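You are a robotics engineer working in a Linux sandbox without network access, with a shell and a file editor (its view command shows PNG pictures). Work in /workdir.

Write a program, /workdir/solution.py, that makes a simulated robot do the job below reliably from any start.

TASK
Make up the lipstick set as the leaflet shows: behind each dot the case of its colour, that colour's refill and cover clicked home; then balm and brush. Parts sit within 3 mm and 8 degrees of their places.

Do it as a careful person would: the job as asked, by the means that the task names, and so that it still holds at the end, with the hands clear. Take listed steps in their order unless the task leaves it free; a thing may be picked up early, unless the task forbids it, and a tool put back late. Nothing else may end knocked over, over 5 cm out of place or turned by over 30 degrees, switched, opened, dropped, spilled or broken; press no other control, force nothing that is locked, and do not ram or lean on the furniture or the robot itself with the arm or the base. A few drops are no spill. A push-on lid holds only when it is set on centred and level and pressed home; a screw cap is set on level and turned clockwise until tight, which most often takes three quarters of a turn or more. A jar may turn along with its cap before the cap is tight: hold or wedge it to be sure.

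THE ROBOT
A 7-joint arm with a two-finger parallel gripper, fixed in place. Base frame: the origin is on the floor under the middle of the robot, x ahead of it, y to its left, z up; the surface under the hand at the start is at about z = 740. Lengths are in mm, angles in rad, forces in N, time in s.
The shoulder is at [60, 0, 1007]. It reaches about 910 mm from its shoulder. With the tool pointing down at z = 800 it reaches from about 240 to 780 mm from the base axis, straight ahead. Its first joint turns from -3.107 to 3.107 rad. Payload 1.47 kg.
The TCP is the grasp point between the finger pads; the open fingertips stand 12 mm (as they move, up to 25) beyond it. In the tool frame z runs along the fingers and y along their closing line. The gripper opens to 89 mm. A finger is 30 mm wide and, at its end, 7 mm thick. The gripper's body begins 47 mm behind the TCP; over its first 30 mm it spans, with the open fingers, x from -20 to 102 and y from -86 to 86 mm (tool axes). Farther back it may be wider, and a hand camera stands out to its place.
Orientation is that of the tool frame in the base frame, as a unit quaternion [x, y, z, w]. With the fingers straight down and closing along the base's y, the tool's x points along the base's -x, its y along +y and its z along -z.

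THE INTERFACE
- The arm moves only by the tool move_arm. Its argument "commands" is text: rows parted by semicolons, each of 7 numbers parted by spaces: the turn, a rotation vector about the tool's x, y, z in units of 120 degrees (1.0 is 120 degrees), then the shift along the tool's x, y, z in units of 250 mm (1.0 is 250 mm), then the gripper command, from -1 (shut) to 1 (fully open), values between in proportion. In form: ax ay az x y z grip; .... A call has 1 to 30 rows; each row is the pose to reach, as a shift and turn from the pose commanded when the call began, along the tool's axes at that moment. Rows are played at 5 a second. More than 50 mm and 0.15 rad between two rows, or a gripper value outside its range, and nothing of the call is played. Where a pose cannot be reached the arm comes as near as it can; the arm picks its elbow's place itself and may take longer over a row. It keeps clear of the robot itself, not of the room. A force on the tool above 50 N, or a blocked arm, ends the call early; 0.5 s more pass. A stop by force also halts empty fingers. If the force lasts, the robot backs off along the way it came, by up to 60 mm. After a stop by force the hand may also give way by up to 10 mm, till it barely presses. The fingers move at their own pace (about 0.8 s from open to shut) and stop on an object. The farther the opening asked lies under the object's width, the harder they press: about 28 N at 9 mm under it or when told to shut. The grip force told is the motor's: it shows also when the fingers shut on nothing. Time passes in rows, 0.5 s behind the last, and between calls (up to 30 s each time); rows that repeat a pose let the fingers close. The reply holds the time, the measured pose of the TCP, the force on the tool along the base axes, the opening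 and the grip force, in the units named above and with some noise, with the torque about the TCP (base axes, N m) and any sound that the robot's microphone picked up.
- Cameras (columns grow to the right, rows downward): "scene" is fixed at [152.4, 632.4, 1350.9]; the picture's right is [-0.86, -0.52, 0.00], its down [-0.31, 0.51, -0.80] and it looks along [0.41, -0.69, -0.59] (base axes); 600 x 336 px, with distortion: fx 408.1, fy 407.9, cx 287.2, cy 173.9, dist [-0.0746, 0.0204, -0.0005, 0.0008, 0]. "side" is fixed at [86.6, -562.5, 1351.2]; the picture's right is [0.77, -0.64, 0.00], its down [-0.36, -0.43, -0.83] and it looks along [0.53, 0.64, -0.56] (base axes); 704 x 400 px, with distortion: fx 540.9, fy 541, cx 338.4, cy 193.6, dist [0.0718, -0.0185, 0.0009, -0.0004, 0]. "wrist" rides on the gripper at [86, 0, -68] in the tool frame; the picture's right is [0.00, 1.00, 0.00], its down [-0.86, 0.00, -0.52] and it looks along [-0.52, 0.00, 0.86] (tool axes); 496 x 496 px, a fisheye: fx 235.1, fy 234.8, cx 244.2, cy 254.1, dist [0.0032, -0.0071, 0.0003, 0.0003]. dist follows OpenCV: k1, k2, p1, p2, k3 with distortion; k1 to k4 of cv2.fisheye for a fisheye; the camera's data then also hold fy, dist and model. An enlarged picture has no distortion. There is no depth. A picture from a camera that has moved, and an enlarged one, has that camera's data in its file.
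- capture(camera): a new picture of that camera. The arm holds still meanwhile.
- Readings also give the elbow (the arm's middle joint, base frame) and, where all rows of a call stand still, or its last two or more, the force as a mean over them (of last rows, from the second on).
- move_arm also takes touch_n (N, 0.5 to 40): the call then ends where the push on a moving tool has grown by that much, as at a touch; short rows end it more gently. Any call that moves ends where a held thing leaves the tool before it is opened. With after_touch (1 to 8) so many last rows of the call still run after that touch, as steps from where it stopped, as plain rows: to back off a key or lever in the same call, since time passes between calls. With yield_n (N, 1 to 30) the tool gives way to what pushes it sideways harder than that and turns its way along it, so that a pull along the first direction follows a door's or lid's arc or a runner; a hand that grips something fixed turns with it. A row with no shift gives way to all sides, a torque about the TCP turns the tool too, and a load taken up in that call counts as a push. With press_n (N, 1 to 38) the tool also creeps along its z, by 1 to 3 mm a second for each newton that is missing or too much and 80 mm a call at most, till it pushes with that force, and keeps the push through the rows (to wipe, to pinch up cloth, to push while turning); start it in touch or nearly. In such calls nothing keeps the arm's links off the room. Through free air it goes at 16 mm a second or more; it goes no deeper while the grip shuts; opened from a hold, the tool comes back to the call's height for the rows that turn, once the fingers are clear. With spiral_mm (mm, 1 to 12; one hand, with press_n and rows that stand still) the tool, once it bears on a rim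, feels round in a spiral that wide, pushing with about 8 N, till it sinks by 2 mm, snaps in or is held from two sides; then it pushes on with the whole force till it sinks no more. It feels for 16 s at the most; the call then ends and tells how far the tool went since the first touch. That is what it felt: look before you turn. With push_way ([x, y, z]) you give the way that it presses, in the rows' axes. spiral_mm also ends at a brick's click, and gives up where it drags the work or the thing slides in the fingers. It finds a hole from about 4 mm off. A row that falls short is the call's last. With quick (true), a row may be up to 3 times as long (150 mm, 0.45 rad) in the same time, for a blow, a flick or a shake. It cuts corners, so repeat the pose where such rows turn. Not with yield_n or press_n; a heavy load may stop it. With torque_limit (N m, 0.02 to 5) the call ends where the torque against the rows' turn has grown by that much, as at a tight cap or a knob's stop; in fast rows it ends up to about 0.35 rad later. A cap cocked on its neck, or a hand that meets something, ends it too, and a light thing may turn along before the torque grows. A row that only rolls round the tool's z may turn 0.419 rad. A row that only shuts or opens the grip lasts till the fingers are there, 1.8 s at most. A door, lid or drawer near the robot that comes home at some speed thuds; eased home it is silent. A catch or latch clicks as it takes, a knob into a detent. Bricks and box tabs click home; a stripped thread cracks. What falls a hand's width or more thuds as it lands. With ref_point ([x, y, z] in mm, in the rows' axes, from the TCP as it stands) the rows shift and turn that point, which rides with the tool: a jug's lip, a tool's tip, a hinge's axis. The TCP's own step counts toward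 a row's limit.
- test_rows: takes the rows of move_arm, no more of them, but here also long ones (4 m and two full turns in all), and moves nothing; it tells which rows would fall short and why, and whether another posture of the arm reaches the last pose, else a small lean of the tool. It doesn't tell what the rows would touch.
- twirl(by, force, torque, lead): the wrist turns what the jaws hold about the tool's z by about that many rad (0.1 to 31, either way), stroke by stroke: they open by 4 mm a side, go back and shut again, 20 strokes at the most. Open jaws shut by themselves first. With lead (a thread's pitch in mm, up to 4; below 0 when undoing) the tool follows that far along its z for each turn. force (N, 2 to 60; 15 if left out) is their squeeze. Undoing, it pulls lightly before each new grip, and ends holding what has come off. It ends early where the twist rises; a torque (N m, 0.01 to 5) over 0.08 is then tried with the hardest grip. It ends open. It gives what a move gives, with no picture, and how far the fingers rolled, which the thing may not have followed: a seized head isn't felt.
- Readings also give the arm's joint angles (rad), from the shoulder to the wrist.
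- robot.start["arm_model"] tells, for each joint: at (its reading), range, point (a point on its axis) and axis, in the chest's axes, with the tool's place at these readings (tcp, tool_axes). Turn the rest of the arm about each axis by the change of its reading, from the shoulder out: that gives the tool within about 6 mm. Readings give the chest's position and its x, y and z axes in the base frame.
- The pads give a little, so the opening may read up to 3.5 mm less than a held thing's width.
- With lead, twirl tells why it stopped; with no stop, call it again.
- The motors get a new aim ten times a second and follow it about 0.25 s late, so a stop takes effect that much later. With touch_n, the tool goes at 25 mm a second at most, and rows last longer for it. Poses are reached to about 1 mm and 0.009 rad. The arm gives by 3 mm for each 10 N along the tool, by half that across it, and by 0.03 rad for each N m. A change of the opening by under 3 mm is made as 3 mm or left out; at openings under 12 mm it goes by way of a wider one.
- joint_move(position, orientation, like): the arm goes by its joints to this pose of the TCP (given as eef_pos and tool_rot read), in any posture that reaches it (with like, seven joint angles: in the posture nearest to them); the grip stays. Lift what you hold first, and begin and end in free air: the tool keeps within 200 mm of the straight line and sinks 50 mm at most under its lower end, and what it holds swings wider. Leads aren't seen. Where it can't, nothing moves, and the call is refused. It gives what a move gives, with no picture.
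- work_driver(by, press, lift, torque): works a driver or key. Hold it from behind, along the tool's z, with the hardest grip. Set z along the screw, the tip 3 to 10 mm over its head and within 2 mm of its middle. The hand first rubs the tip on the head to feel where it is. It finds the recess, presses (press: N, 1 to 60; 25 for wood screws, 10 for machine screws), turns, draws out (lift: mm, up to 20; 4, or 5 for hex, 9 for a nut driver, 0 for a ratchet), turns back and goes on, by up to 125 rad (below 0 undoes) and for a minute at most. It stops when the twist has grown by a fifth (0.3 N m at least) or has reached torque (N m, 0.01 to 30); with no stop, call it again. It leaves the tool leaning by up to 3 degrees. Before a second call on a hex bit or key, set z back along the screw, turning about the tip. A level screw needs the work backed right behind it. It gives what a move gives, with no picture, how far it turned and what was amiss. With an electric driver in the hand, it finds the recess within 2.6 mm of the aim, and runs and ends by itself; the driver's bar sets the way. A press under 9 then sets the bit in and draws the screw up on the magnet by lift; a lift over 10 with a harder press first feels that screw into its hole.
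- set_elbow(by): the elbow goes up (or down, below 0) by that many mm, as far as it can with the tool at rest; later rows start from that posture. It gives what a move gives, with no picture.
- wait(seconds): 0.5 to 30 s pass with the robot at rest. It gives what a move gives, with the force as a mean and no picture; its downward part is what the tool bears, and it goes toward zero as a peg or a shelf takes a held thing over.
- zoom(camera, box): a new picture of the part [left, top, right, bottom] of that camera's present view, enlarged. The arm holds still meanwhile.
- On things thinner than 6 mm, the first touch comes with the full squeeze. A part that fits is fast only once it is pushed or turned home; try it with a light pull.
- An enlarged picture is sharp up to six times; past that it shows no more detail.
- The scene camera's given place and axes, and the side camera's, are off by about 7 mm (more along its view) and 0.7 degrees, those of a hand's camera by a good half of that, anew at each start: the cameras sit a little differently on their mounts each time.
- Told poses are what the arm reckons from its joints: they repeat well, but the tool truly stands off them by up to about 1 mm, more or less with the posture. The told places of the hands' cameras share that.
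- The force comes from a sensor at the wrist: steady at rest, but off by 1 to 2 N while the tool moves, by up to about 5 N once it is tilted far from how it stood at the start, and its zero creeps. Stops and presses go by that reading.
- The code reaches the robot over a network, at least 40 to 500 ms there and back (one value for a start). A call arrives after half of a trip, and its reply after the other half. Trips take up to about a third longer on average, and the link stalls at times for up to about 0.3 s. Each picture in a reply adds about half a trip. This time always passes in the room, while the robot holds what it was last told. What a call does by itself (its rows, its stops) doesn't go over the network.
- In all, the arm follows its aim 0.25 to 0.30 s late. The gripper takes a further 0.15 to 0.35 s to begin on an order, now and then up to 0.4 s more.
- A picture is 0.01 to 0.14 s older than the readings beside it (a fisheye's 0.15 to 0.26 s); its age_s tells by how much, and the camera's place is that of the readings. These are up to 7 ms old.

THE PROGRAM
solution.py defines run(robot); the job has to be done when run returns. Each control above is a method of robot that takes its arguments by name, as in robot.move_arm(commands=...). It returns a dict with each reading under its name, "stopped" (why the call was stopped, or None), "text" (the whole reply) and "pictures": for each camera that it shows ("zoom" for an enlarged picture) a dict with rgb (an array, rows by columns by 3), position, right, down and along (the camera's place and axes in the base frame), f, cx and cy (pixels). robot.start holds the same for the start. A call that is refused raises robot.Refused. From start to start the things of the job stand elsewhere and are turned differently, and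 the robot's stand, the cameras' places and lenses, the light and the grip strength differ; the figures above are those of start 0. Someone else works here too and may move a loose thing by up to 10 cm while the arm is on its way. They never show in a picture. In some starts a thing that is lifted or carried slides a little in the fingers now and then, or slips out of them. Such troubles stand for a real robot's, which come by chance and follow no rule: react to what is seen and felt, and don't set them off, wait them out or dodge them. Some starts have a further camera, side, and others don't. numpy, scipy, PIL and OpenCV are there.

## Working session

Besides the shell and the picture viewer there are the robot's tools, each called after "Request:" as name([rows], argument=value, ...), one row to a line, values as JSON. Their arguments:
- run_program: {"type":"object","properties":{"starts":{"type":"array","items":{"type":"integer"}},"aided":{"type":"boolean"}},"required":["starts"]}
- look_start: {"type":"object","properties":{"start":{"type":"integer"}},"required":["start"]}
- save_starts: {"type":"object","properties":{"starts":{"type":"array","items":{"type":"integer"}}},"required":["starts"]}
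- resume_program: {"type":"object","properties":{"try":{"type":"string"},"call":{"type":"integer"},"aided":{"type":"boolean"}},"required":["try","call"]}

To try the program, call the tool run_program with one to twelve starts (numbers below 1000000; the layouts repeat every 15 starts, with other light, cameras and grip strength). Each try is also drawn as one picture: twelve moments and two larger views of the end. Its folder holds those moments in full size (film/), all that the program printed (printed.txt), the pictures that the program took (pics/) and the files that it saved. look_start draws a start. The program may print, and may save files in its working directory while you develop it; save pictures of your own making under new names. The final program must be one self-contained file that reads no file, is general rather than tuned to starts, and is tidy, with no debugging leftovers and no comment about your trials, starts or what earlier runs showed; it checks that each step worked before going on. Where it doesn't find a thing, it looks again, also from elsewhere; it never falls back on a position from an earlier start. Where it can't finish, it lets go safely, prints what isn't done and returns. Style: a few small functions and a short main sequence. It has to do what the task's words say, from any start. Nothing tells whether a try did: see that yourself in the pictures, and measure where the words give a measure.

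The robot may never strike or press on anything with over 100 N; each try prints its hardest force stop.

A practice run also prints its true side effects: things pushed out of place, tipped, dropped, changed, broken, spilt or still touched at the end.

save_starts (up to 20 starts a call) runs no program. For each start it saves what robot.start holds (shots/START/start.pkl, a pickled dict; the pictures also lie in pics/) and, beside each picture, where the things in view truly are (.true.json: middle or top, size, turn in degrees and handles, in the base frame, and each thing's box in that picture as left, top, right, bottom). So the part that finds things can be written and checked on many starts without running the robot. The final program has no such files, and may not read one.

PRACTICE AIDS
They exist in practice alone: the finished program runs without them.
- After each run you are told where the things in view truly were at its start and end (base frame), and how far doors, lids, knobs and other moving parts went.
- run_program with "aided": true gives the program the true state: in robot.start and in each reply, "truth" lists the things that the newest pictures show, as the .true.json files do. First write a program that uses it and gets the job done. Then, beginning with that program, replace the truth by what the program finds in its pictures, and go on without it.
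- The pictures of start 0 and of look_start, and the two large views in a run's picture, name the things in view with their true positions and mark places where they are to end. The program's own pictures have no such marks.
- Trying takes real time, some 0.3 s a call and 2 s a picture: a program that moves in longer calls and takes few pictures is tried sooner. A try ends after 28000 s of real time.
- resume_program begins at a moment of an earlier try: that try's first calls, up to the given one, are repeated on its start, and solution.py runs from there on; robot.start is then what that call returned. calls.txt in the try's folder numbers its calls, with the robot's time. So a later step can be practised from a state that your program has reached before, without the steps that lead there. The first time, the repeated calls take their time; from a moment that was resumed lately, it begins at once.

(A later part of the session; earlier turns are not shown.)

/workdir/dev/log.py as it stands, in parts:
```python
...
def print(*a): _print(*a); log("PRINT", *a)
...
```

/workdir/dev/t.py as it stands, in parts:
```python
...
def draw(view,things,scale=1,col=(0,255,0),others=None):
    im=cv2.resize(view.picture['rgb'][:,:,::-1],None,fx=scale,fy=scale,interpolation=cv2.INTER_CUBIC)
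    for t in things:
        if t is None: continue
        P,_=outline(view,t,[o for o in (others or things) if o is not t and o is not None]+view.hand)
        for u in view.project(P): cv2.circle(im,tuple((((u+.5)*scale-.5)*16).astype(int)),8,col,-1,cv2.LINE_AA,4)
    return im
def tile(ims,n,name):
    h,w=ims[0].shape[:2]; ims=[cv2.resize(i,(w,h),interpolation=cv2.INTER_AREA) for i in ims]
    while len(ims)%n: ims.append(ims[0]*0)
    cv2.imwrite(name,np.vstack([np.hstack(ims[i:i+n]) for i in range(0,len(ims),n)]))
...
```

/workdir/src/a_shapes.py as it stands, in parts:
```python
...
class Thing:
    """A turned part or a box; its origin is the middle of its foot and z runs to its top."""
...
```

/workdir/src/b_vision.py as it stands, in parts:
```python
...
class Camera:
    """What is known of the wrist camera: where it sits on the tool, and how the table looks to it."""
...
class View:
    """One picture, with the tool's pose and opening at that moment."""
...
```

```bash
cd /workdir; cat src/d_job.py; cat dev/log.py; cat dev/mk.sh dev/show.sh
```

```text
# ---------------------------------------------------------------- keeping track of the table

START = tool_pose((460, 0, 1020))
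LOOKOUTS = [tool_pose((540, y, 925), 0, .26) for y in (390, 130, -130, -390)]
OTHER_LOOKOUTS = [tool_pose((x, y, 905), yaw, .2) for x, yaw in ((600, 1.57), (440, -1.57))
                  for y in (-360, -120, 120, 360)]
FINDERS = {"stand": find_stand, "holder": find_holder}


class Scene:
    """Where the things are, as last seen. The held part's pose is in the tool frame."""

    def __init__(self, arm):
        self.arm, self.camera = arm, Camera(NOMINAL_MOUNT)
        self.lens = arm.robot.start["pictures"]["wrist"]
        self.fixtures, self.parts, self.held = {}, {}, None
        self.colours, self.clicked, self.last_seen = None, set(), {}

    @property
    def stand(self):
        return self.fixtures["stand"]

    @property
    def carried(self):
        return self.held.moved(self.arm.tool)

    def standing(self, but=None):
        return [t for t in (*self.fixtures.values(), *self.parts.values()) if t is not but]

    def things(self, but=None):
        return self.standing(but) + ([self.carried] if self.held else [])

    def seat(self, key):
        """A part as it is to end."""
        kind, colour = key
        if kind in ON_CASE:
            return Thing(kind, pose(self.parts["case", colour].at(ON_CASE[kind])), colour)
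        x, y, _ = HOLES[self.colours.index(colour) if colour else {"balm": 4, "brush": 5}[kind]]
        return Thing(kind, pose(apply(self.stand.T, (x, y, STAND_FLOOR))), colour)

    def ready_for(self, key):
        """Whether the part that comes under this one is in place."""
        below = {"refill": "case", "cover": "refill"}.get(key[0])
        return not below or self.done((below, key[1]))

    def seated(self, key):
        if key not in self.parts or not self.ready_for(key):
            return False
        part = self.parts[key]
        return np.linalg.norm(part.foot - self.seat(key).foot) < 3.5 and part.axis[2] > .99

    def done(self, key):
        return self.seated(key) and (key[0] not in ON_CASE or key in self.clicked)

    def view(self, picture):
        return View(picture, self.arm.tool, self.arm.gap, self.camera)

    def capture(self):
        return self.view(self.arm.robot.capture(camera="wrist")["pictures"]["wrist"])

    def zoom(self, point, radius):
        whole = self.view(self.lens)
        size = np.array(whole.shape[::-1])
        half = np.clip(radius / whole.pixel_size(point), size[0] / 12, size[0] / 3)
        centre = np.clip(whole.project(point), half + 1, size - half - 1)
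        box = [float(value) for value in (*(centre - half), *(centre + half))]
        return self.view(self.arm.robot.zoom(camera="wrist", box=box)["pictures"]["zoom"])

    def travel(self, tool, opening=None):
        """Goes to a pose over the things; an empty hand takes on the opening on its way."""
        arm, things = self.arm, self.standing()
        if opening:
            arm.opening = opening
        gap = 2 * self.held.radius if self.held else round(max(arm.gap, arm.opening))
        arm.go(*clear_route(arm.aim, tool, things, gap, self.held))

    def shift(self, old, new):
        """Notes that the stand or the holder is elsewhere, with all that is in it."""
        if old:
            motion = new.T @ inverse(old.T)
            if old.kind == "holder" and motion[0, 0] < 0:
                motion = motion @ turned_about(old.foot, UP * np.pi)
            self.parts.update({key: part.moved(motion) for key, part in self.parts.items()
                               if under(part.foot, [old]) and part.foot[2] > TABLE + 3})
        self.fixtures[new.kind] = new

    def locate(self, views, kind):
        """Searches pictures for the stand or the holder. Tells whether it is there."""
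        old, new = self.fixtures.get(kind), FINDERS[kind](views)
        others = [t for t in self.things(old) if not old or not under(t.foot, [old])]
        new = new and fit(views, new, others, ON_TABLE, (6, 4, 2, 1))
        if not new or not confirmed(views, new, others, .35, 40):
            return False
        self.shift(old, new)
        return True

    def follow(self, view, kind):
        """Checks that the stand or the holder is where it was, if the picture shows that place well."""
        old = self.fixtures.get(kind)
        if not old or np.linalg.norm(old.middle - view.eye) > 300 or not view.shows(old.middle, 30):
            return
        others = self.things(old)
        new = fit([view], old, others, ON_TABLE, (3, 2, 1))
        found, total = support([view], new, others)
        if total > 60 and found < .4 * total:
            if not self.locate([view], kind):
                raise Lost(f"the {kind} is not where it was")
        elif total > 60 and apart(old.T, new.T)[0] + 100 * apart(old.T, new.T)[1] > 2.5:
            self.shift(old, new)

    def forget(self, key):
        if key in self.parts:
            self.last_seen[key] = self.parts.pop(key).middle

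    def identify(self, view):
        """Takes a closer look at what may be a missing part."""
        loose = [key for key in PARTS if not self.done(key) and not (self.held and self.held.key == key)]
        for paint in dict.fromkeys(body_paint(*key) for key in loose):
            kin, tried = [key for key in loose if body_paint(*key) == paint], []
            for point in sightings(view, paint, self.things()):
                if all(key in self.parts for key in kin) or any(np.linalg.norm(point - p) < 22 for p in tried):
                    continue
                close, things = self.zoom(point, 75 if paint == "black" else 48), self.things()
                _, part = max((explain(close, point, key, things) for key in kin), key=lambda option: option[0])
                tried.append(point)
                if part and face(close, part, [], 2)[2] > .75 and convincing(close, part, things):
                    self.parts[part.key] = part
                    tried.append(part.middle)
                    if not self.seated(part.key):
                        self.clicked.discard(part.key)

    def look(self):
        """Takes a picture and brings what is known up to date with it."""
        view = self.capture()
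        for kind in FINDERS:
            self.follow(view, kind)
        for key, part in list(self.parts.items()):
            if vanished(view, part, self.things(part)):
                self.forget(key)
        self.identify(view)

    def views_from(self, tools):
        views = []
        for tool in tools:
            self.travel(tool, None if self.held else OPEN)
            views.append(self.capture())
        return views

    def learn_stand(self, views):
        """Calibrates the camera on the stand, and reads the dots."""
        over = self.stand.foot + UP * 145
        over[0] = np.clip(over[0], 420, 590)
        views = views + self.views_from([tool_pose(over, yaw) for yaw in (-1.4, 0, 1.4)])
        self.fixtures["stand"] = calibrate(self.camera, views, self.stand)
        self.colours = dot_colours(views, self.stand)

    def survey(self):
        """Looks over the whole table for the stand, the holder and the leaflet."""
        views = []
        for tools in (LOOKOUTS, OTHER_LOOKOUTS[4:]):
            views += self.views_from(tools)
            if self.camera.grey is None:
                self.camera.grey = table_grey(views)
            stand = find_stand(views)
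            leaflet = stand and find_leaflet(views, stand)
            if leaflet:
                self.fixtures["leaflet"] = leaflet
            if stand and not self.colours:
                self.fixtures["stand"] = stand
                self.learn_stand(views)
            found = [self.locate(views, kind) for kind in FINDERS]
            if all(found) and leaflet:
                return
        if not found[0]:
            self.colours = None
            raise Lost("the stand is not to be seen")

    def search(self, keys, tools):
        """Looks from one pose after another till these parts are found."""
        for tool in tools:
            if any(key not in self.parts for key in keys):
                self.travel(tool, OPEN)
                self.look()

    def find(self, key):
        if key not in self.parts:
            near = self.last_seen.get(key, self.stand.foot)
            for tools in (LOOKOUTS, OTHER_LOOKOUTS):
                self.search([key], sorted(tools, key=lambda tool: np.linalg.norm(tool[:3, 3] - near)))
        if key not in self.parts:
            raise Setback("it is not to be seen")
        return self.parts[key]

    def measure_part(self, key):
        """Fits a resting part in an enlarged picture."""
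        part = self.parts.get(key)
        if part:
            others = self.things(part)
            view = self.zoom(part.middle, part.length / 2 + 20)
            self.parts[key] = part = settle(view, part, others)
            if convincing(view, part, others):
                return part
            self.forget(key)
        raise Setback("it is not where it was")

    def measure_grip(self, view):
        """Fits the held part, which may have slid between the pads."""
        tool, part, others = self.arm.tool, self.carried, self.standing()
        axes = tool[:3, :3]
        firm = fit([view], part, others, (1, .3, .5, .003, .012, .003), (2, 1, .6), axes)
        slides = [pose(along * part.axis) @ turned_about(tool[:3, 3], axes[:, 1] * tilt)
                  for along in range(-20, 21, 2) for tilt in np.radians(range(-24, 25, 4))]
        slid = best_shift(view, part, others, np.array(slides))[0]
        slid = fit([view], slid, others, (3, .3, 3, .003, .1, .003), (3, 2, 1, .6, .6), axes)
        best = max((0, firm), (-40, slid), key=lambda option: option[0] + evidence(view, option[1], others)[0])[1]
        self.held = best.moved(inverse(tool))

    def measure_seat(self, view, key):
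        """Fits the stand, and what a part is to go on. Gives the middle of the opening that it enters."""
        kind, colour = key
        others = self.things(self.stand)
        stand = fit([view], self.stand, others, (2, 2, 0, 0, 0, .01), (2, 1, .6))
        if not confirmed([view], stand, others, .45):
            raise Setback("the stand is not where it was")
        self.shift(self.stand, stand)
        if kind not in ON_CASE:
            return self.seat(key).at(stand.length - STAND_FLOOR)
        for below in ("case", "refill")[:1 + (kind == "cover")]:
            part = self.parts[below, colour]
            self.parts[below, colour] = part = fit([view], part, self.things(part), (1, 1, 0, 0, 0, 0), (1.5, 1, .6))
        return part.at(part.length if kind == "refill" else SLEEVE_TOP)


# ---------------------------------------------------------------- handling a part

def holding(scene):
    return abs(scene.arm.gap - 2 * scene.held.radius + 1) < 3


def rise(scene):
    scene.arm.go(overhead(scene.arm.aim, scene.standing(), scene.held))


def take(scene, key, tool):
    """Goes over a part, looks again, and grips it."""
    arm, planned = scene.arm, scene.parts[key]
    scene.travel(overhead(tool, scene.standing()), wide(planned))
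    scene.look()
    part = scene.measure_part(key)
    tool = part.T @ inverse(planned.T) @ tool
    if apart(part.T, planned.T)[0] > 10 or cost(tool, part, scene.standing(part)) == np.inf:
        raise Setback("things have moved")
    arm.go(raised(tool, arm.aim[2, 3] - tool[2, 3]))
    arm.move(raised(tool, 6), step=5.0, touch_n=4.0)
    if apart(arm.aim, tool)[0] < 8 and arm.feel_down(arm.aim[2, 3] - tool[2, 3]):
        arm.go(raised(arm.aim, .8))
    if apart(arm.aim, tool)[0] > 3.5:
        raise Setback("the fingers met something")
    grip = part.moved(inverse(arm.tool))
    scene.held = grip.moved(pose((0, -grip.middle[1], 0), UP * 0) @ squared(grip))
    scene.forget(key)
    arm.set_opening(2 * part.radius - 9)
    if not holding(scene):
        raise Setback("the fingers closed on nothing")


def squared(grip):
    """The turn with which the closing pads bring a part's axis between them."""
    return turned_about(grip.middle, np.cross(grip.axis, unit(grip.axis * (1, 0, 1))))


def let_go(scene):
    """Opens the fingers and rises clear."""
    part = scene.carried
    scene.held, scene.parts[part.key] = None, part
    scene.arm.set_opening(wide(part))
    rise(scene)


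def carry(scene, goal_of):
    """Brings the held part over its goal, and follows the goal if that has moved meanwhile."""
    for _ in range(3):
        goal, things = goal_of(), scene.standing()
        total, tool = best_pose(goal, grip_on(scene.held, goal), things)
        if total == np.inf:
            raise Setback("there is no room for the hand")
        rise(scene)
        scene.travel(overhead(tool, things, scene.held))
        try:
            scene.look()
        except Lost:
            scene.survey()
        if apart(goal.T, goal_of().T)[0] < 4 and cost(tool, goal, scene.standing()) < np.inf:
            if apart(scene.arm.aim, overhead(tool, things, scene.held))[0] < 4:
                return
    raise Setback("its place keeps changing")


def grip_on(held, goal):
    return inverse(held.T)


def hold_over(scene, point, axis=UP):
    """Brings the held part's foot to a point, with its axis set right."""
    arm = scene.arm
    for attempt in range(3):
        part = scene.carried
        turn, off = np.cross(part.axis, axis), point - part.foot
        if attempt and np.hypot(*off[:2]) < .3:
            break
        motion = pose(off) @ turned_about(part.foot, turn * (attempt == 0))
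        if not arm.move(motion @ (arm.aim if attempt else arm.tool), step=5.0, touch_n=4.0):
            return False
    return True


def set_down(scene, goal):
    """Leaves the held part on the table."""
    carry(scene, lambda: goal)
    scene.measure_grip(scene.zoom(scene.carried.middle, goal.length / 2 + 18))
    hold_over(scene, goal.foot + UP * 10, goal.axis)
    touched = scene.arm.feel_down(scene.carried.foot[2] - goal.foot[2] + 5)
    if not holding(scene):
        raise Setback("it slipped out")
    scene.arm.go(raised(scene.arm.aim, .3 * touched))
    scene.held = scene.carried.moved(pose(UP * (goal.foot[2] - scene.carried.foot[2]))).moved(inverse(scene.arm.tool))
    part = scene.carried
    let_go(scene)
    scene.parts[part.key] = part_at(*part.key, part.middle, goal.axis)


def enter(scene, key):
    """Lines the held part up with its seat and lowers it in."""
    arm, kind = scene.arm, key[0]
    seat = scene.seat(key)
    hover = scene.parts["refill", key[1]].top + 7 if kind == "cover" else seat.foot[2] + 27
    hold_over(scene, (*seat.foot[:2], hover))
    for attempt in range(3):
        part = scene.carried
        view = scene.zoom((part.at(20) + seat.at(18)) / 2, 45)
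        scene.measure_grip(view)
        mouth = scene.measure_seat(view, key)
        height = scene.carried.foot[2] if kind == "cover" else mouth[2] + 3
        hold_over(scene, (*mouth[:2], height))
        arm.feel_down(scene.carried.foot[2] - seat.foot[2] + 1)
        if not holding(scene):
            raise Setback("it slipped out")
        short = scene.carried.foot[2] - mouth[2]
        if attempt and abs(short) < 4:
            arm.press(8.0, spiral_mm=2.5 if kind == "cover" else 4.0)
            short = scene.carried.foot[2] - mouth[2]
        if short < -8:
            return
        if 1.5 < abs(short) < 8:
            scene.held = scene.carried.moved(pose(-UP * short)).moved(inverse(arm.tool))
        arm.go(raised(arm.aim, 7))
    raise Setback("it does not go in")


def push_home(scene, key):
    """Presses the held part down in its seat; a refill or cover has to click."""
    arm = scene.arm
    for force in (14.0, 18.0, 24.0) if key[0] in ON_CASE else (4.0,):
        if "snap" not in arm.heard:
            arm.press(force)
    if "snap" in arm.heard:
        scene.clicked.add(key)
    short = scene.carried.foot[2] - scene.seat(key).foot[2]
    let_go(scene)
    if short < 5:
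        scene.parts[key] = scene.seat(key)


def advance(scene, key):
    """One move of a part: into its seat, or into a posture from which it can get there."""
    part, seat = scene.find(key), scene.seat(key)
    tool, goal = plan(part, seat, scene.standing(part))
    in_seat = scene.seated(key)
    take(scene, key, tool)
    if goal is not seat:
        set_down(scene, goal)
    else:
        if not in_seat:
            carry(scene, lambda: scene.seat(key))
        scene.arm.heard = ""
        if not in_seat:
            enter(scene, key)
        push_home(scene, key)
    scene.look()


def recover(scene):
    """After a setback: frees the hand and rises clear."""
    arm = scene.arm
    if scene.held and holding(scene):
        set_down(scene, standing_places(scene.carried, scene.standing())[0])
    elif scene.held:
        scene.last_seen[scene.held.key] = scene.carried.middle
        arm.opening, scene.held = wide(scene.held), None
    rise(scene)
    scene.look()


def put_in_place(scene, key):
    trouble = None
    for _ in range(8):
        try:
            if isinstance(trouble, Lost):
                scene.survey()
            if trouble:
                recover(scene)
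            trouble = None
            if scene.done(key) or not scene.ready_for(key):
                return
            advance(scene, key)
        except Setback as setback:
            trouble = setback
            print(f"{' '.join(key[::-1]).strip()}: {setback}")


def run(robot):
    arm = Arm(robot)
    scene = Scene(arm)
    arm.rest_at(START)
    scene.survey()
    scene.search(PARTS, LOOKOUTS)
    for key in PARTS:
        put_in_place(scene, key)
    scene.travel(START, OPEN)
    left = [" ".join(key[::-1]).strip() for key in PARTS if not scene.done(key)]
    print("Not done: " + ", ".join(left) if left else "The set is made up.")


# ======== development logging ========
import pickle as _pk, time as _time, traceback as _tb
np.set_printoptions(precision=2, suppress=True, linewidth=200)
_out = open("out.txt", "w", buffering=1)
_S = {"truth": {}, "clock": 0, "n": 0, "views": [], "calls": 0, "scene": None}
_print = print
def log(*a): _print("%6.1f c%d" % (_S["clock"], _S["calls"]), *a, file=_out)
def print(*a): _print(*a); log("PRINT", *a)
def _tn(k): return {'balm':'lip balm pot','brush':'lip brush'}.get(k[0], f'{k[1]} lipstick {k[0]}')
def _err(p):
    t = _S["truth"].get(_tn(p.key))
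    return "" if not t else "err %s tilt %s" % (p.middle - t["centre"], t["tilt"])
class _Robot:
    def __init__(s, r): s.r, s.start, s.Refused = r, r.start, r.Refused
    def __getattr__(s, name):
        def call(**kw):
            r = getattr(s.r, name)(**kw); _S["calls"] += 1; _S["clock"] = r.get("clock", _S["clock"])
            t = r.get("truth")
            if t:
                for x in (t if isinstance(t, list) else t["things"]): _S["truth"][x["name"]] = x
            if name in ("move_arm", "joint_move"):
                o = {k: v for k, v in kw.items() if k in ("touch_n", "press_n", "spiral_mm")}
                T = pose(r["eef_pos"], Rotation.from_quat(r["tool_rot"]).as_matrix())
                log("   mv", kw.get("commands", "").count(";") + 1, o, r["eef_pos"], np.degrees(tool_angles(T)).round(1), "F", r["force"], "g", r["finger_gap"], r["gripper_force"],
                    "q", np.round(r["joint angles"], 1), np.round(wrist(T)[2:], 1), (r["stopped"] or "")[:150], r.get("heard") or "")
            return r
        return call
def _wrap(owner, name, after=None):
    f = owner[name] if isinstance(owner, dict) else getattr(owner, name)
    def g(*a, **k):
        r = f(*a, **k)
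        if after: after(r, *a)
        return r
    owner.__setitem__(name, g) if isinstance(owner, dict) else setattr(owner, name, g)
def _keep(v, sc, *a):
    pic = dict(v.picture); pic["rgb"] = cv2.imencode(".png", pic["rgb"])[1]
    _S["views"].append(dict(pic=pic, tool=v.tool, gap=v.gap, mount=sc.camera.mount, grey=sc.camera.grey, args=a, calls=_S["calls"],
        things=[(t.kind, t.T, t.colour) for t in sc.standing()], held=sc.held and (sc.held.kind, sc.held.T, sc.held.colour), truth=dict(_S["truth"])))
    _S["scene"] = sc; log("view", len(_S["views"]) - 1, "zoom" if a else "fisheye", *a[:1])
_G = globals()
_wrap(Scene, "capture", _keep); _wrap(Scene, "zoom", _keep)
_wrap(Scene, "forget", lambda r, sc, k: log("forget", k))
_wrap(Scene, "locate", lambda r, sc, v, k: log("locate", k, r, sc.fixtures.get(k) and sc.fixtures[k].foot))
_wrap(Scene, "survey", lambda r, sc: log("survey", {k: (t.foot, np.degrees(bearing(t.T[:, 0])).round(1)) for k, t in sc.fixtures.items()}, sc.colours, (inverse(NOMINAL_MOUNT) @ sc.camera.mount)[:3, 3]))
_wrap(Scene, "measure_seat", lambda r, sc, v, k: log("mouth", r, "stand", sc.stand.foot, "foot", sc.carried.foot))
_wrap(_G, "convincing", lambda r, v, t, o: log("  seen", t.name, t.middle, t.axis, r, np.array(evidence(v, t, o)), _err(t)))
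_wrap(_G, "plan", lambda r, p, s, t: log("== PLAN", p.name, p.middle, np.degrees(tool_angles(r[0])).round(), "-> seat" if r[1] is s else ("->", r[1].middle, r[1].axis), "cost %.1f" % cost(r[0], p, t)))
_mg = Scene.measure_grip
def _measure_grip(sc, v):
    a = sc.held; _mg(sc, v); b = sc.held
    log("grip", b.name, "foot", a.foot, "->", b.foot, "turn", np.degrees(np.cross(a.axis, b.axis)).round(1), np.array(evidence(v, sc.carried, sc.standing())), _err(sc.carried))
Scene.measure_grip = _measure_grip
_run = run
def run(robot):
    t0 = _time.process_time()
    try: _run(_Robot(robot))
    except Exception: _print(_tb.format_exc()[-900:]); log(_tb.format_exc())
    _pk.dump(_S["views"], open("views.pkl", "wb")); _print("clock %.0f cpu %.0f views %d" % (_S["clock"], _time.process_time() - t0, len(_S["views"])))
#!/bin/bash
cd /workdir; cat src/a_shapes.py src/b_vision.py src/b_x_finding.py src/c_arm.py src/d_job.py "$@" > solution.py && python3 -m py_compile solution.py && wc -l solution.py
#!/bin/bash
# show.sh run from to : compact log
grep -v " view " $1/out.txt | awk -v a=$2 -v b=$3 '{c=substr($2,2)+0; if(c>=a&&c<=b) print}' | sed -E 's/ q \[[^]]*\] \[[^]]*\]//; s/the force on the tool changed by as much as was asked.*/TOUCH/; s/ +/ /g; s/\{\} //; s/'"'"'//g' | cut -c1-${4:-190}
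```

```bash
cd /workdir; ls runs; grep -n "press_n\|snap" runs/010_start0/out.txt | sed -E 's/ q \[[^]]*\] \[[^]]*\]//' | cut -c1-260 | head -60
```

```text
002_start0
003_start0
004_start0
005_start0
006_start0
008_start10
008_start14
008_start17
008_start33
008_start4
008_start6
009_start0
009_start17
009_start4
010_start0
010_start17
010_start4
101: 107.1 c67    mv 5 {'press_n': 4.0} [464.3, 69.9, 801.7] [15.1 -0.5 -0.2] F [-1.3, -0.3, 2.7] g 20.5 24.2  
129: 143.6 c90    mv 5 {'press_n': 4.0} [511.1, 52.5, 801.1] [-0.1 -0.6  0.2] F [-1.9, -0.6, 4.5] g 20.8 23.3  
157: 178.7 c113    mv 5 {'press_n': 4.0} [558.0, 36.4, 800.8] [-0.1 -0.6  0.1] F [-2.2, -0.8, 4.1] g 20.8 24.6  
183: 212.2 c134    mv 5 {'press_n': 4.0} [605.4, 20.2, 800.7] [ 0.1 -0.3 -0.3] F [-2.0, -0.3, 3.9] g 20.5 22.2  
209: 245.5 c155    mv 5 {'press_n': 14.0} [464.8, 69.5, 820.8] [15.2 -0.1  0.1] F [-4.9, -0.4, 14.8] g 15.5 25.3  
211: 248.6 c157    mv 5 {'press_n': 18.0} [464.8, 69.7, 819.7] [15.3  0.   0.1] F [-5.3, -0.4, 17.9] g 15.5 24.7  snap
330: 427.4 c253    mv 5 {'press_n': 14.0} [513.0, 53.7, 821.2] [ 0.  -0.1 -0.2] F [-4.0, -1.4, 14.3] g 16.1 20.3  
332: 430.4 c255    mv 5 {'press_n': 18.0} [512.9, 53.4, 819.2] [-0.   0.  -0.2] F [-4.5, -0.9, 17.8] g 16.1 20.2  snap
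361: 471.8 c278    mv 5 {'press_n': 14.0} [559.6, 36.6, 821.5] [-0.2  0.2 -0.1] F [-5.7, -0.6, 14.5] g 16.1 24.5  
363: 474.9 c280    mv 5 {'press_n': 18.0} [559.9, 36.6, 820.7] [-0.3  0.5 -0.1] F [-5.2, -0.4, 16.3] g 15.5 25.2  snap
391: 511.7 c302    mv 5 {'press_n': 14.0} [606.8, 19.4, 821.8] [-0.1  0.5  0.1] F [-3.8, 0.1, 14.0] g 16.1 25.4  
393: 514.8 c304    mv 5 {'press_n': 18.0} [607.1, 19.6, 820.6] [0.  0.6 0.1] F [-5.6, 0.3, 17.2] g 16.1 25.2  snap
452: 605.8 c351    mv 5 {'press_n': 8.0, 'spiral_mm': 2.5} [464.1, 69.8, 836.1] [15.1  0.8  0.1] F [-0.2, -0.1, 1.6] g 20.8 22.5 stopped in row 5: it sank and bears again, or is held from two sides; the commanded pose is now the measured one 
454: 608.9 c353    mv 5 {'press_n': 14.0} [467.4, 70.5, 835.6] [15.1  1.3  0.1] F [-2.8, -0.7, 14.3] g 20.8 22.6  
456: 612.0 c355    mv 5 {'press_n': 18.0} [467.5, 70.6, 834.2] [15.1  1.4  0. ] F [-3.4, -0.7, 18.0] g 20.8 22.8  snap
490: 668.4 c381    mv 5 {'press_n': 8.0, 'spiral_mm': 2.5} [512.6, 52.4, 854.4] [ 0.5 -0.5  0. ] F [0.2, -0.1, 7.2] g 20.5 24.7  
500: 694.7 c389    mv 5 {'press_n': 8.0, 'spiral_mm': 2.5} [513.4, 51.6, 854.3] [-1.4 -1.4  0.2] F [0.3, 0.2, 7.1] g 20.5 24.3  
549: 769.4 c429    mv 5 {'press_n': 8.0, 'spiral_mm': 2.5} [512.5, 51.0, 854.8] [ 1.  -0.5  0.1] F [-0.4, 1.4, 6.0] g 20.5 22.4  
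559: 795.3 c437    mv 5 {'press_n': 8.0, 'spiral_mm': 2.5} [512.5, 54.1, 854.5] [ 0.3 -0.9 -0.1] F [-1.2, -1.0, 8.1] g 20.5 22.4  
604: 865.4 c473    mv 5 {'press_n': 8.0, 'spiral_mm': 2.5} [512.4, 52.3, 855.1] [-0.5 -0.7  0.1] F [0.1, 0.2, 7.5] g 20.5 22.5  
614: 878.1 c481    mv 5 {'press_n': 14.0} [514.3, 53.6, 836.3] [-0.5 -1.1 -0. ] F [-5.4, -0.3, 14.3] g 20.5 22.2  
616: 881.1 c483    mv 5 {'press_n': 18.0} [514.5, 53.4, 835.0] [-0.5 -0.9 -0.1] F [-5.4, -0.7, 16.0] g 20.5 22.8  snap
646: 918.7 c507    mv 5 {'press_n': 14.0} [512.9, 53.2, 835.1] [-0.  -0.8  0. ] F [-5.5, -0.2, 14.3] g 20.5 22.6  
648: 921.8 c509    mv 5 {'press_n': 18.0} [513.8, 53.2, 834.8] [-0.  -0.5  0. ] F [-5.0, -0.7, 17.2] g 20.5 21.8  
650: 924.9 c511    mv 5 {'press_n': 24.0} [516.2, 53.6, 833.3] [-0.   0.  -0.1] F [-4.2, -1.1, 21.2] g 20.5 22.3  
728:1019.0 c566    mv 5 {'press_n': 8.0, 'spiral_mm': 2.5} [561.0, 33.7, 854.1] [ 1.  -0.6  0.3] F [-0.2, 1.9, 6.5] g 20.5 22.7  
803:1123.7 c626    mv 5 {'press_n': 8.0, 'spiral_mm': 2.5} [606.4, 18.9, 836.7] [0.2 1.  0.6] F [-0.2, 0.1, 1.9] g 20.8 22.6 stopped in row 5: it sank and bears again, or is held from two sides; the commanded pose is now the measured one 
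805:1126.9 c628    mv 5 {'press_n': 14.0} [608.9, 19.3, 835.9] [0.3 1.4 0.5] F [-3.6, -0.4, 12.6] g 20.8 22.3  
807:1130.0 c630    mv 5 {'press_n': 18.0} [609.3, 19.3, 834.6] [0.4 1.6 0.5] F [-3.9, -0.3, 17.3] g 20.8 22.7  snap
```

```bash
cd /workdir; dev/show.sh runs/010_start0 143 165 220; echo ...; dev/show.sh runs/010_start0 335 392 200
```

```text
 225.6 c143 mv 10 {touch_n: 4.0} [542.5, -237.2, 797.8] [-44.8 -0. 0.1] F [0.2, -0.2, 0.1] g 26.7 0.0 
 227.2 c144 mv 4 {touch_n: 3.5} [542.3, -237.0, 792.0] [-44.8 -0. 0.1] F [0.2, -0.2, -0.4] g 26.7 0.2 
 227.2 c144 forget (refill, purple)
 229.2 c145 mv 3 [542.4, -236.9, 792.1] [-45.2 -0. 0.1] F [-0.2, -0.4, -0.1] g 16.1 25.1 
 230.7 c146 mv 3 [542.4, -236.6, 864.9] [-45.1 -0.1 0.1] F [0.2, -0.2, -0.2] g 16.1 25.2 
 234.0 c147 mv 12 [463.6, 69.3, 854.6] [15.3 -0.2 0. ] F [0.4, -0.3, -0.4] g 16.1 24.9 
 236.1 c149 mv 3 {touch_n: 4.0} [463.7, 69.3, 846.8] [15.2 -0.3 0. ] F [0.1, 0.0, -0.2] g 16.1 24.7 
 237.3 c150 mv 2 {touch_n: 4.0} [462.8, 68.5, 847.0] [15.2 -0.3 0. ] F [0.2, -0.3, -0.2] g 16.1 24.7 
 238.5 c151 mv 2 {touch_n: 4.0} [463.7, 70.0, 846.7] [15.2 -0.3 0. ] F [0.4, -0.2, -0.4] g 16.1 25.0 
 238.5 c152 grip purple refill foot [ 0.11 0. 45. ] -> [ 0.84 0.38 44.94] turn [-0. 0.4 0. ] [466.05 0.74 0.94] err [-0.69 -0.21 0.26] tilt 0
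 238.5 c152 mouth [463.61 69.14 792. ] stand [529.63 31.13 740. ] foot [464.34 69.82 801.75]
 240.5 c153 mv 3 {touch_n: 4.0} [463.2, 69.3, 839.4] [15.2 -0.3 0. ] F [0.0, -0.4, 0.0] g 16.1 24.5 
 243.6 c154 mv 12 {touch_n: 3.5} [463.5, 69.0, 821.6] [15.2 -0.3 0. ] F [-0.2, -0.2, 0.2] g 16.1 24.7 stopped in row 12: TOUCH
 245.5 c155 mv 5 {press_n: 14.0} [464.8, 69.5, 820.8] [15.2 -0.1 0.1] F [-4.9, -0.4, 14.8] g 15.5 25.3 
 246.8 c156 mv 2 [464.2, 69.5, 821.1] [15.2 -0.1 0. ] F [0.2, -0.1, 3.5] g 15.5 24.8 
 248.6 c157 mv 5 {press_n: 18.0} [464.8, 69.7, 819.7] [15.3 0. 0.1] F [-5.3, -0.4, 17.9] g 15.5 24.7 snap
 249.9 c158 mv 2 [464.6, 69.6, 819.9] [15.3 0. 0.1] F [-1.8, 0.5, 9.6] g 15.5 25.1 
 252.2 c159 mv 3 [464.3, 69.6, 820.2] [15.3 0. 0.1] F [0.0, -0.3, -0.3] g 26.7 0.1 
 253.7 c160 mv 3 [463.1, 69.2, 865.0] [15.3 -0.2 -0.1] F [0.1, 0.0, -0.5] g 26.7 0.0 
 253.7 c160 PRINT purple refill: the arm was stopped on its way
 254.9 c161 mv 2 [463.5, 69.4, 871.5] [15.3 -0.2 -0.1] F [0.1, -0.3, -0.4] g 26.7 0.0 
 254.9 c162 == PLAN orange refill [ 647.16 -147.15 748. ] [-131. -30. 0.] (->, array([ 640. , -200. , 767.51]), array([0., 0., 1.])) cost 0.7
 262.3 c163 mv 20 [629.1, -127.5, 870.3] [-117.5 -27.2 -0.2] F [-0.1, -0.5, -0.3] g 26.7 0.0 
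 263.9 c164 mv 4 [646.8, -148.0, 830.4] [-130.8 -30. -0. ] F [0.3, -0.2, 0.3] g 26.7 0.1 
...
 573.6 c335 mv 9 {touch_n: 4.0} [541.0, 378.1, 789.0] [44.8 -0. -0.1] F [-0.1, -0.1, -0.1] g 31.9 0.0 
 575.2 c336 mv 4 {touch_n: 3.5} [540.8, 378.3, 782.7] [44.8 -0. -0.1] F [-0.3, -0.3, -0.3] g 31.9 0.0 
 575.2 c336 forget (cover, purple)
 577.0 c337 mv 3 [540.8, 378.4, 782.9] [44.8 0.1 -0. ] F [-0.2, -0.3, -0.3] g 20.8 22.8 
 578.6 c338 mv 3 [540.8, 378.5, 846.0] [44.8 -0. -0.1] F [0.1, -0.2, -0.2] g 20.8 22.7 
 581.9 c339 mv 12 [463.7, 68.7, 890.9] [14.9 -0. -0.1] F [-0.4, 0.1, -0.3] g 20.8 22.6 
 584.2 c341 mv 4 {touch_n: 4.0} [464.0, 68.9, 879.8] [15.1 -0. -0.1] F [-0.4, -0.5, -0.4] g 20.8 22.6 
 585.4 c342 mv 2 {touch_n: 4.0} [464.1, 68.9, 880.0] [15.1 -0. -0.1] F [-0.7, -0.4, -0.5] g 20.8 22.1 
 586.6 c343 mv 2 {touch_n: 4.0} [462.8, 69.0, 879.9] [15.1 -0. -0.1] F [-0.5, -0.3, -0.6] g 20.8 22.9 
 586.6 c344 grip purple cover foot [ 0.07 -0. 42.7 ] -> [ 0.65 0.28 42.35] turn [-0. 0.4 0. ] [551.65 0.68 0.87] err [-0.68 -0.18 1.06] tilt 0
 586.6 c344 mouth [464.94 69.28 811.96] stand [529.68 31.05 740. ] foot [463.51 68.82 837.55]
 588.5 c345 mv 2 {touch_n: 4.0} [464.8, 69.3, 879.7] [15.1 -0.7 0.2] F [-0.2, 0.0, -0.5] g 20.8 22.0 
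 592.3 c346 mv 25 {touch_n: 3.5} [465.1, 69.2, 854.8] [15.1 -0.7 0.2] F [-0.5, -0.1, 0.0] g 20.8 22.3 stopped in row 15: TOUCH
 593.5 c347 mv 2 [464.8, 68.9, 861.5] [15.1 -0.6 0.2] F [-0.1, -0.4, -1.0] g 20.8 22.4 
 593.5 c348 grip purple cover foot [ 0.65 0.28 42.35] -> [ 0.83 0.38 42.18] turn [-0. 0.2 -0. ] [383. 0.6 0.84] err [ 0.25 -0.29 0.83] tilt 1
 593.5 c348 mouth [466.2 69.43 811.96] stand [529.62 30.86 740. ] foot [465.28 68.78 819.32]
 595.4 c349 mv 2 {touch_n: 4.0} [465.6, 69.7, 861.5] [15.1 -0.6 0.2] F [0.0, -0.4, -0.8] g 20.8 22.1 
 597.5 c350 mv 16 {touch_n: 3.5} [465.4, 69.7, 854.9] [15.1 -0.7 0.2] F [-0.8, -0.4, 0.2] g 20.8 22.8 stopped in row 6: TOUCH
 605.8 c351 mv 5 {press_n: 8.0, spiral_mm: 2.5} [464.1, 69.8, 836.1] [15.1 0.8 0.1] F [-0.2, -0.1, 1.6] g 20.8 22.5 stopped in row 5: it sank and bears again, or is held from two sides; the commanded 
 607.0 c352 mv 2 [464.3, 69.9, 836.1] [15.1 0.9 0.1] F [-0.3, 0.0, 1.2] g 20.8 22.8 
 608.9 c353 mv 5 {press_n: 14.0} [467.4, 70.5, 835.6] [15.1 1.3 0.1] F [-2.8, -0.7, 14.3] g 20.8 22.6 
 610.2 c354 mv 2 [466.2, 70.0, 835.8] [15.1 1.3 0.1] F [-0.5, -0.3, 6.9] g 20.8 22.7 
 612.0 c355 mv 5 {press_n: 18.0} [467.5, 70.6, 834.2] [15.1 1.4 0. ] F [-3.4, -0.7, 18.0] g 20.8 22.8 snap
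 613.2 c356 mv 2 [467.3, 70.5, 834.3] [15.1 1.5 0.1] F [-0.3, -0.2, 10.1] g 20.8 22.6 
 615.5 c357 mv 3 [467.2, 70.5, 834.6] [15.1 1.5 0.1] F [-0.5, -0.4, 0.0] g 31.9 0.1 
 616.8 c358 mv 2 [465.0, 70.1, 871.0] [15.1 0.9 0.3] F [0.1, -0.1, -0.7] g 31.9 0.1 
 616.8 c358 PRINT purple cover: the arm was stopped on its way
 618.0 c359 mv 2 [465.1, 69.7, 879.7] [15.1 0.9 0.3] F [0.1, -0.2, -0.3] g 31.9 0.1 
 618.0 c360 == PLAN orange cover [564.57 193. 762.51] [15. -0. 0.] -> seat cost 0.0
 621.5 c361 mv 9 [564.0, 192.8, 825.8] [15.1 0.1 -0.4] F [0.4, 0.0, -0.3] g 31.9 0.0 
 621.5 c363 seen orange cover [564.92 192.91 762.51] [0. 0. 1.] True [955.76 0.84 0.92] err [-0.08 -0.09 0.51] tilt 0
 623.8 c364 mv 2 [564.8, 193.4, 826.4] [15.1 0.2 -0.4] F [-0.1, -0.4, -0.3] g 31.9 0.1 
 626.5 c365 mv 9 {touch_n: 4.0} [565.1, 192.8, 789.3] [15.1 0. 0.1] F [0.0, 0.1, 0.0] g 31.9 0.1 
 628.3 c366 mv 5 {touch_n: 3.5} [565.0, 192.9, 783.1] [15.1 0. 0.1] F [-0.3, -0.4, -0.1] g 31.9 0.0 
 628.3 c366 forget (cover, orange)
 630.6 c367 mv 3 [564.9, 192.8, 782.9] [15.1 0. 0.1] F [-0.4, -0.4, -0.1] g 20.8 24.1 
 632.2 c368 mv 3 [565.3, 192.7, 845.9] [15.1 0. 0.1] F [-0.2, -0.1, -0.6] g 20.8 24.8 
 634.7 c369 mv 8 [511.0, 52.2, 899.2] [ 0. -0.2 -0.2] F [-0.1, 0.3, -0.3] g 20.8 24.6 
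 637.3 c371 mv 5 {touch_n: 4.0} [510.9, 52.4, 879.7] [-0. 0. 0.] F [-0.4, -0.2, -0.4] g 20.8 24.6 
 637.3 c372 grip orange cover foot [-0.09 0. 43.1 ] -> [ 0.22 0.31 42.45] turn [-0. 0.7 -0. ] [717.32 0.76 0.91] err [-0.15 0.1 0.76] tilt 0
 637.3 c372 mouth [512.81 52.79 811.19] stand [529.42 31.29 740. ] foot [511.12 52.09 837.25]
 639.2 c373 mv 2 {touch_n: 4.0} [512.6, 53.4, 879.7] [-0. -0.7 0.2] F [-0.2, -0.2, -0.2] g 20.8 24.4 
 640.5 c374 mv 2 {touch_n: 4.0} [513.3, 52.6, 879.8] [-0. -0.6 0.2] F [-0.5, -0.1, -0.3] g 20.8 25.0 
 641.7 c375 mv 2 {touch_n: 4.0} [513.3, 52.6, 879.8] [-0. -0.6 0.2] F [-0.6, -0.2, -0.2] g 20.8 25.1 
 645.8 c376 mv 25 {touch_n: 3.5} [513.2, 53.0, 854.7] [-0. -0.7 0.2] F [-0.2, -0.3, 0.5] g 20.8 24.3 stopped in row 16: TOUCH
 647.0 c377 mv 2 [513.6, 52.9, 862.1] [-0. -0.6 0.2] F [-0.7, -0.1, -0.3] g 20.8 24.9 
 647.0 c378 grip orange cover foot [ 0.22 0.31 42.45] -> [ 0.46 0.42 42.2 ] turn [-0. 0.3 -0. ] [594.14 0.7 0.9 ] err [-0.51 -0.43 0.41] tilt 1
 647.0 c378 mouth [513.07 52.77 811.19] stand [529.58 31.28 740. ] foot [513.64 52.64 819.9 ]
 649.0 c379 mv 2 {touch_n: 4.0} [513.5, 53.0, 861.8] [ 0. -1.1 -0.1] F [-0.4, -0.1, -0.4] g 20.8 24.8 
 651.0 c380 mv 16 {touch_n: 3.5} [513.1, 52.6, 854.9] [ 0. -1.1 -0.1] F [-0.1, 0.3, 0.2] g 20.8 24.8 stopped in row 6: TOUCH
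 668.4 c381 mv 5 {press_n: 8.0, spiral_mm: 2.5} [512.6, 52.4, 854.4] [ 0.5 -0.5 0. ] F [0.2, -0.1, 7.2] g 20.5 24.7 
 669.7 c382 mv 2 [512.2, 52.9, 854.9] [-0.1 -0.6 -0.2] F [0.2, -0.1, 4.5] g 20.5 24.5 
 671.0 c383 mv 2 [510.9, 52.2, 858.8] [ 0. -0.9 -0.3] F [0.0, -0.5, -0.3] g 20.5 24.1 
 671.0 c384 grip orange cover foot [ 0.47 0.42 43.71] -> [-0.32 0.47 43.01] turn [-0. 0.4 -0. ] [576.11 0.69 0.91] err [-1.29 -0.37 -0.69] tilt 2
 671.0 c384 mouth [513.04 52.35 811.19] stand [529.34 31.28 740. ] foot [509.89 51.47 815.81]
 672.9 c385 mv 2 {touch_n: 4.0} [512.8, 52.1, 855.2] [-0.5 -1.7 0.1] F [-0.2, 0.0, -0.3] g 20.5 24.8 
 674.1 c386 mv 2 {touch_n: 4.0} [515.1, 53.2, 859.5] [-0.5 -1.7 0.1] F [0.0, 0.0, -0.5] g 20.5 24.5 
 675.4 c387 mv 2 {touch_n: 4.0} [514.0, 52.8, 858.3] [-0.5 -1.7 0.1] F [-0.3, -0.2, -0.5] g 20.5 24.7 
 677.2 c388 mv 14 {touch_n: 3.5} [515.2, 52.7, 854.5] [-0.5 -1.7 0.1] F [-0.4, -0.4, 0.0] g 20.5 24.2 stopped in row 5: TOUCH
 694.7 c389 mv 5 {press_n: 8.0, spiral_mm: 2.5} [513.4, 51.6, 854.3] [-1.4 -1.4 0.2] F [0.3, 0.2, 7.1] g 20.5 24.3 
 696.0 c390 mv 2 [513.2, 52.5, 854.4] [-0.9 -1.6 0.1] F [0.3, -0.2, 4.2] g 20.5 24.1 
 697.2 c391 mv 2 [510.7, 50.9, 858.6] [-0.9 -1.9 -0.1] F [-0.1, -0.1, -0.3] g 20.5 24.2 
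 697.2 c391 PRINT orange cover: it does not go in
 698.6 c392 mv 2 [511.5, 52.0, 895.6] [-0.9 -1.9 -0. ] F [-0.1, 0.1, -0.8] g 20.5 24.2 
```

```bash
cd /workdir; cat dev/t.py; cat > /tmp/a.py <<'E'
import pickle,sys,numpy as np
np.set_printoptions(precision=2,suppress=True,linewidth=200)
V=pickle.load(open('runs/010_start0/views.pkl','rb'))
last={}
for i,v in enumerate(V):
    t=v['truth']
    for c in ('purple','orange','pink','red'):
        row=[]
        for k in ('case','refill','cover'):
            x=t.get(f'{c} lipstick {k}')
            row.append((tuple(x['centre']),x['tilt']) if x else None)
        if row[1] and row[1][0][2]>800 and row[1][0][2]<804.5 and last.get(c)!=row[:2]:
            print(i,v['calls'],c,row); last[c]=row[:2]
print(V[-1]['truth'].keys()); print(V[-1]['truth']['orange lipstick refill'])
E
python3 /tmp/a.py | cut -c1-200 | head -50
```

```text
import pickle,time,sys,glob
for f in sorted(glob.glob('/workdir/src/[a-d]_*.py')): exec(compile(open(f).read(),f,'exec'))
np.set_printoptions(precision=2,suppress=True,linewidth=170)
def draw(view,things,scale=1,col=(0,255,0),others=None):
    im=cv2.resize(view.picture['rgb'][:,:,::-1],None,fx=scale,fy=scale,interpolation=cv2.INTER_CUBIC)
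    for t in things:
        if t is None: continue
        P,_=outline(view,t,[o for o in (others or things) if o is not t and o is not None]+view.hand)
        for u in view.project(P): cv2.circle(im,tuple((((u+.5)*scale-.5)*16).astype(int)),8,col,-1,cv2.LINE_AA,4)
    return im
def tile(ims,n,name):
    h,w=ims[0].shape[:2]; ims=[cv2.resize(i,(w,h),interpolation=cv2.INTER_AREA) for i in ims]
    while len(ims)%n: ims.append(ims[0]*0)
    cv2.imwrite(name,np.vstack([np.hstack(ims[i:i+n]) for i in range(0,len(ims),n)]))
def mkview(l,cam):
    c=l[4]; Rc=Rotation.from_matrix(np.column_stack([c['right'],c['down'],c['along']])).as_matrix()
    return View(c,pose(l[1],Rc@NOMINAL_MOUNT[:3,:3].T),l[3],cam)
WANT=[(k,c) for c in COLOURS for k in ('case','refill','cover')]+[('balm',''),('brush','')]
def tname(p): return {'balm':'lip balm pot','brush':'lip brush'}.get(p.kind,f'{p.colour} lipstick {p.kind}')
60 162 purple [((464.0, 69.0, 772.0), 0), ((464.0, 69.0, 803.0), 0), ((575.0, 352.0, 750.0), 90)]
84 260 orange [((511.0, 53.0, 772.0), 0), ((511.0, 53.0, 803.0), 0), ((565.0, 193.0, 762.0), 0)]
89 285 pink [((558.0, 36.0, 772.0), 0), ((558.0, 36.0, 803.0), 0), ((585.0, 273.0, 762.0), 0)]
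94 309 red [((605.0, 19.0, 772.0), 0), ((605.0, 19.0, 803.0), 0), ((659.0, 206.0, 750.0), 90)]
105 360 purple [((464.0, 70.0, 772.0), 0), ((464.0, 70.0, 803.0), 0), ((464.0, 70.0, 815.0), 0)]
120 432 orange [((511.0, 52.0, 772.0), 0), ((511.0, 52.0, 803.0), 0), ((512.0, 50.0, 839.0), 2)]
121 442 orange [((512.0, 53.0, 772.0), 0), ((512.0, 53.0, 803.0), 0), ((540.0, 180.0, 822.0), 3)]
129 476 orange [((511.0, 53.0, 772.0), 0), ((511.0, 53.0, 803.0), 0), ((511.0, 52.0, 838.0), 2)]
153 571 pink [((559.0, 37.0, 772.0), 0), ((559.0, 37.0, 803.0), 0), ((400.0, -80.0, 825.0), 5)]
dict_keys(['lipstick stand', 'red lipstick case', 'pink lipstick case', 'orange lipstick case', 'purple lipstick case', 'lip brush', 'lip balm pot', 'red lipstick refill', 'red lipstick cover', 'pink 
{'name': 'orange lipstick refill', 'centre': [565.0, 215.0, 750.0], 'size': [16.0, 16.0, 55.0], 'yaw': 150.0, 'tilt': 90, 'foot_top_z': [739.0, 761.0]}
```

```bash
cd /workdir; cat >> dev/t.py <<'E'
def load(run):
    V=pickle.load(open(f'/workdir/runs/{run}/views.pkl','rb'))
    return V
def logged(d):
    pic=dict(d['pic']); pic['rgb']=cv2.imdecode(pic['rgb'],1)
    v=View(pic,d['tool'],d['gap'],Camera(d['mount'],d['grey']))
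    things=[Thing(k,T,c) for k,T,c in d['things']]
    held=d['held'] and Thing(d['held'][0],d['tool']@d['held'][1],d['held'][2])
    return v,things,held
E
cat > /tmp/a.py <<'E'
exec(open('/workdir/dev/t.py').read())
V=load('010_start0')
ims=[]
for i,d in enumerate(V):
    if d['calls'] in (372,378,384) and d['args']:
        v,things,held=logged(d); print(i,d['calls'],v.shape,v.eye,[ (t.name,t.foot) for t in things if t.colour=='orange'],held.foot)
        ims.append(v.picture['rgb'][:,:,::-1].copy()); ims.append(draw(v,[t for t in things if t.colour=='orange']+[held],1,others=things+[held]))
tile(ims[0::2]+ims[1::2],3,'/workdir/v/a.png')
E
python3 /tmp/a.py
```

```text
109 372 (496, 496) [596.36  54.04 953.  ] [('orange case', array([510.78,  52.2 , 752.  ])), ('orange refill', array([513.1 ,  52.46, 774.19]))] [510.81  52.4  836.6 ]
110 378 (496, 496) [599.79  54.25 934.55] [('orange case', array([510.14,  52.67, 752.  ])), ('orange refill', array([513.1 ,  52.56, 774.19]))] [513.39  52.76 819.65]
111 384 (496, 496) [597.52  54.28 930.71] [('orange case', array([510.2 ,  52.64, 752.  ])), ('orange refill', array([513.36,  52.53, 774.19]))] [510.67  51.52 815.09]
```

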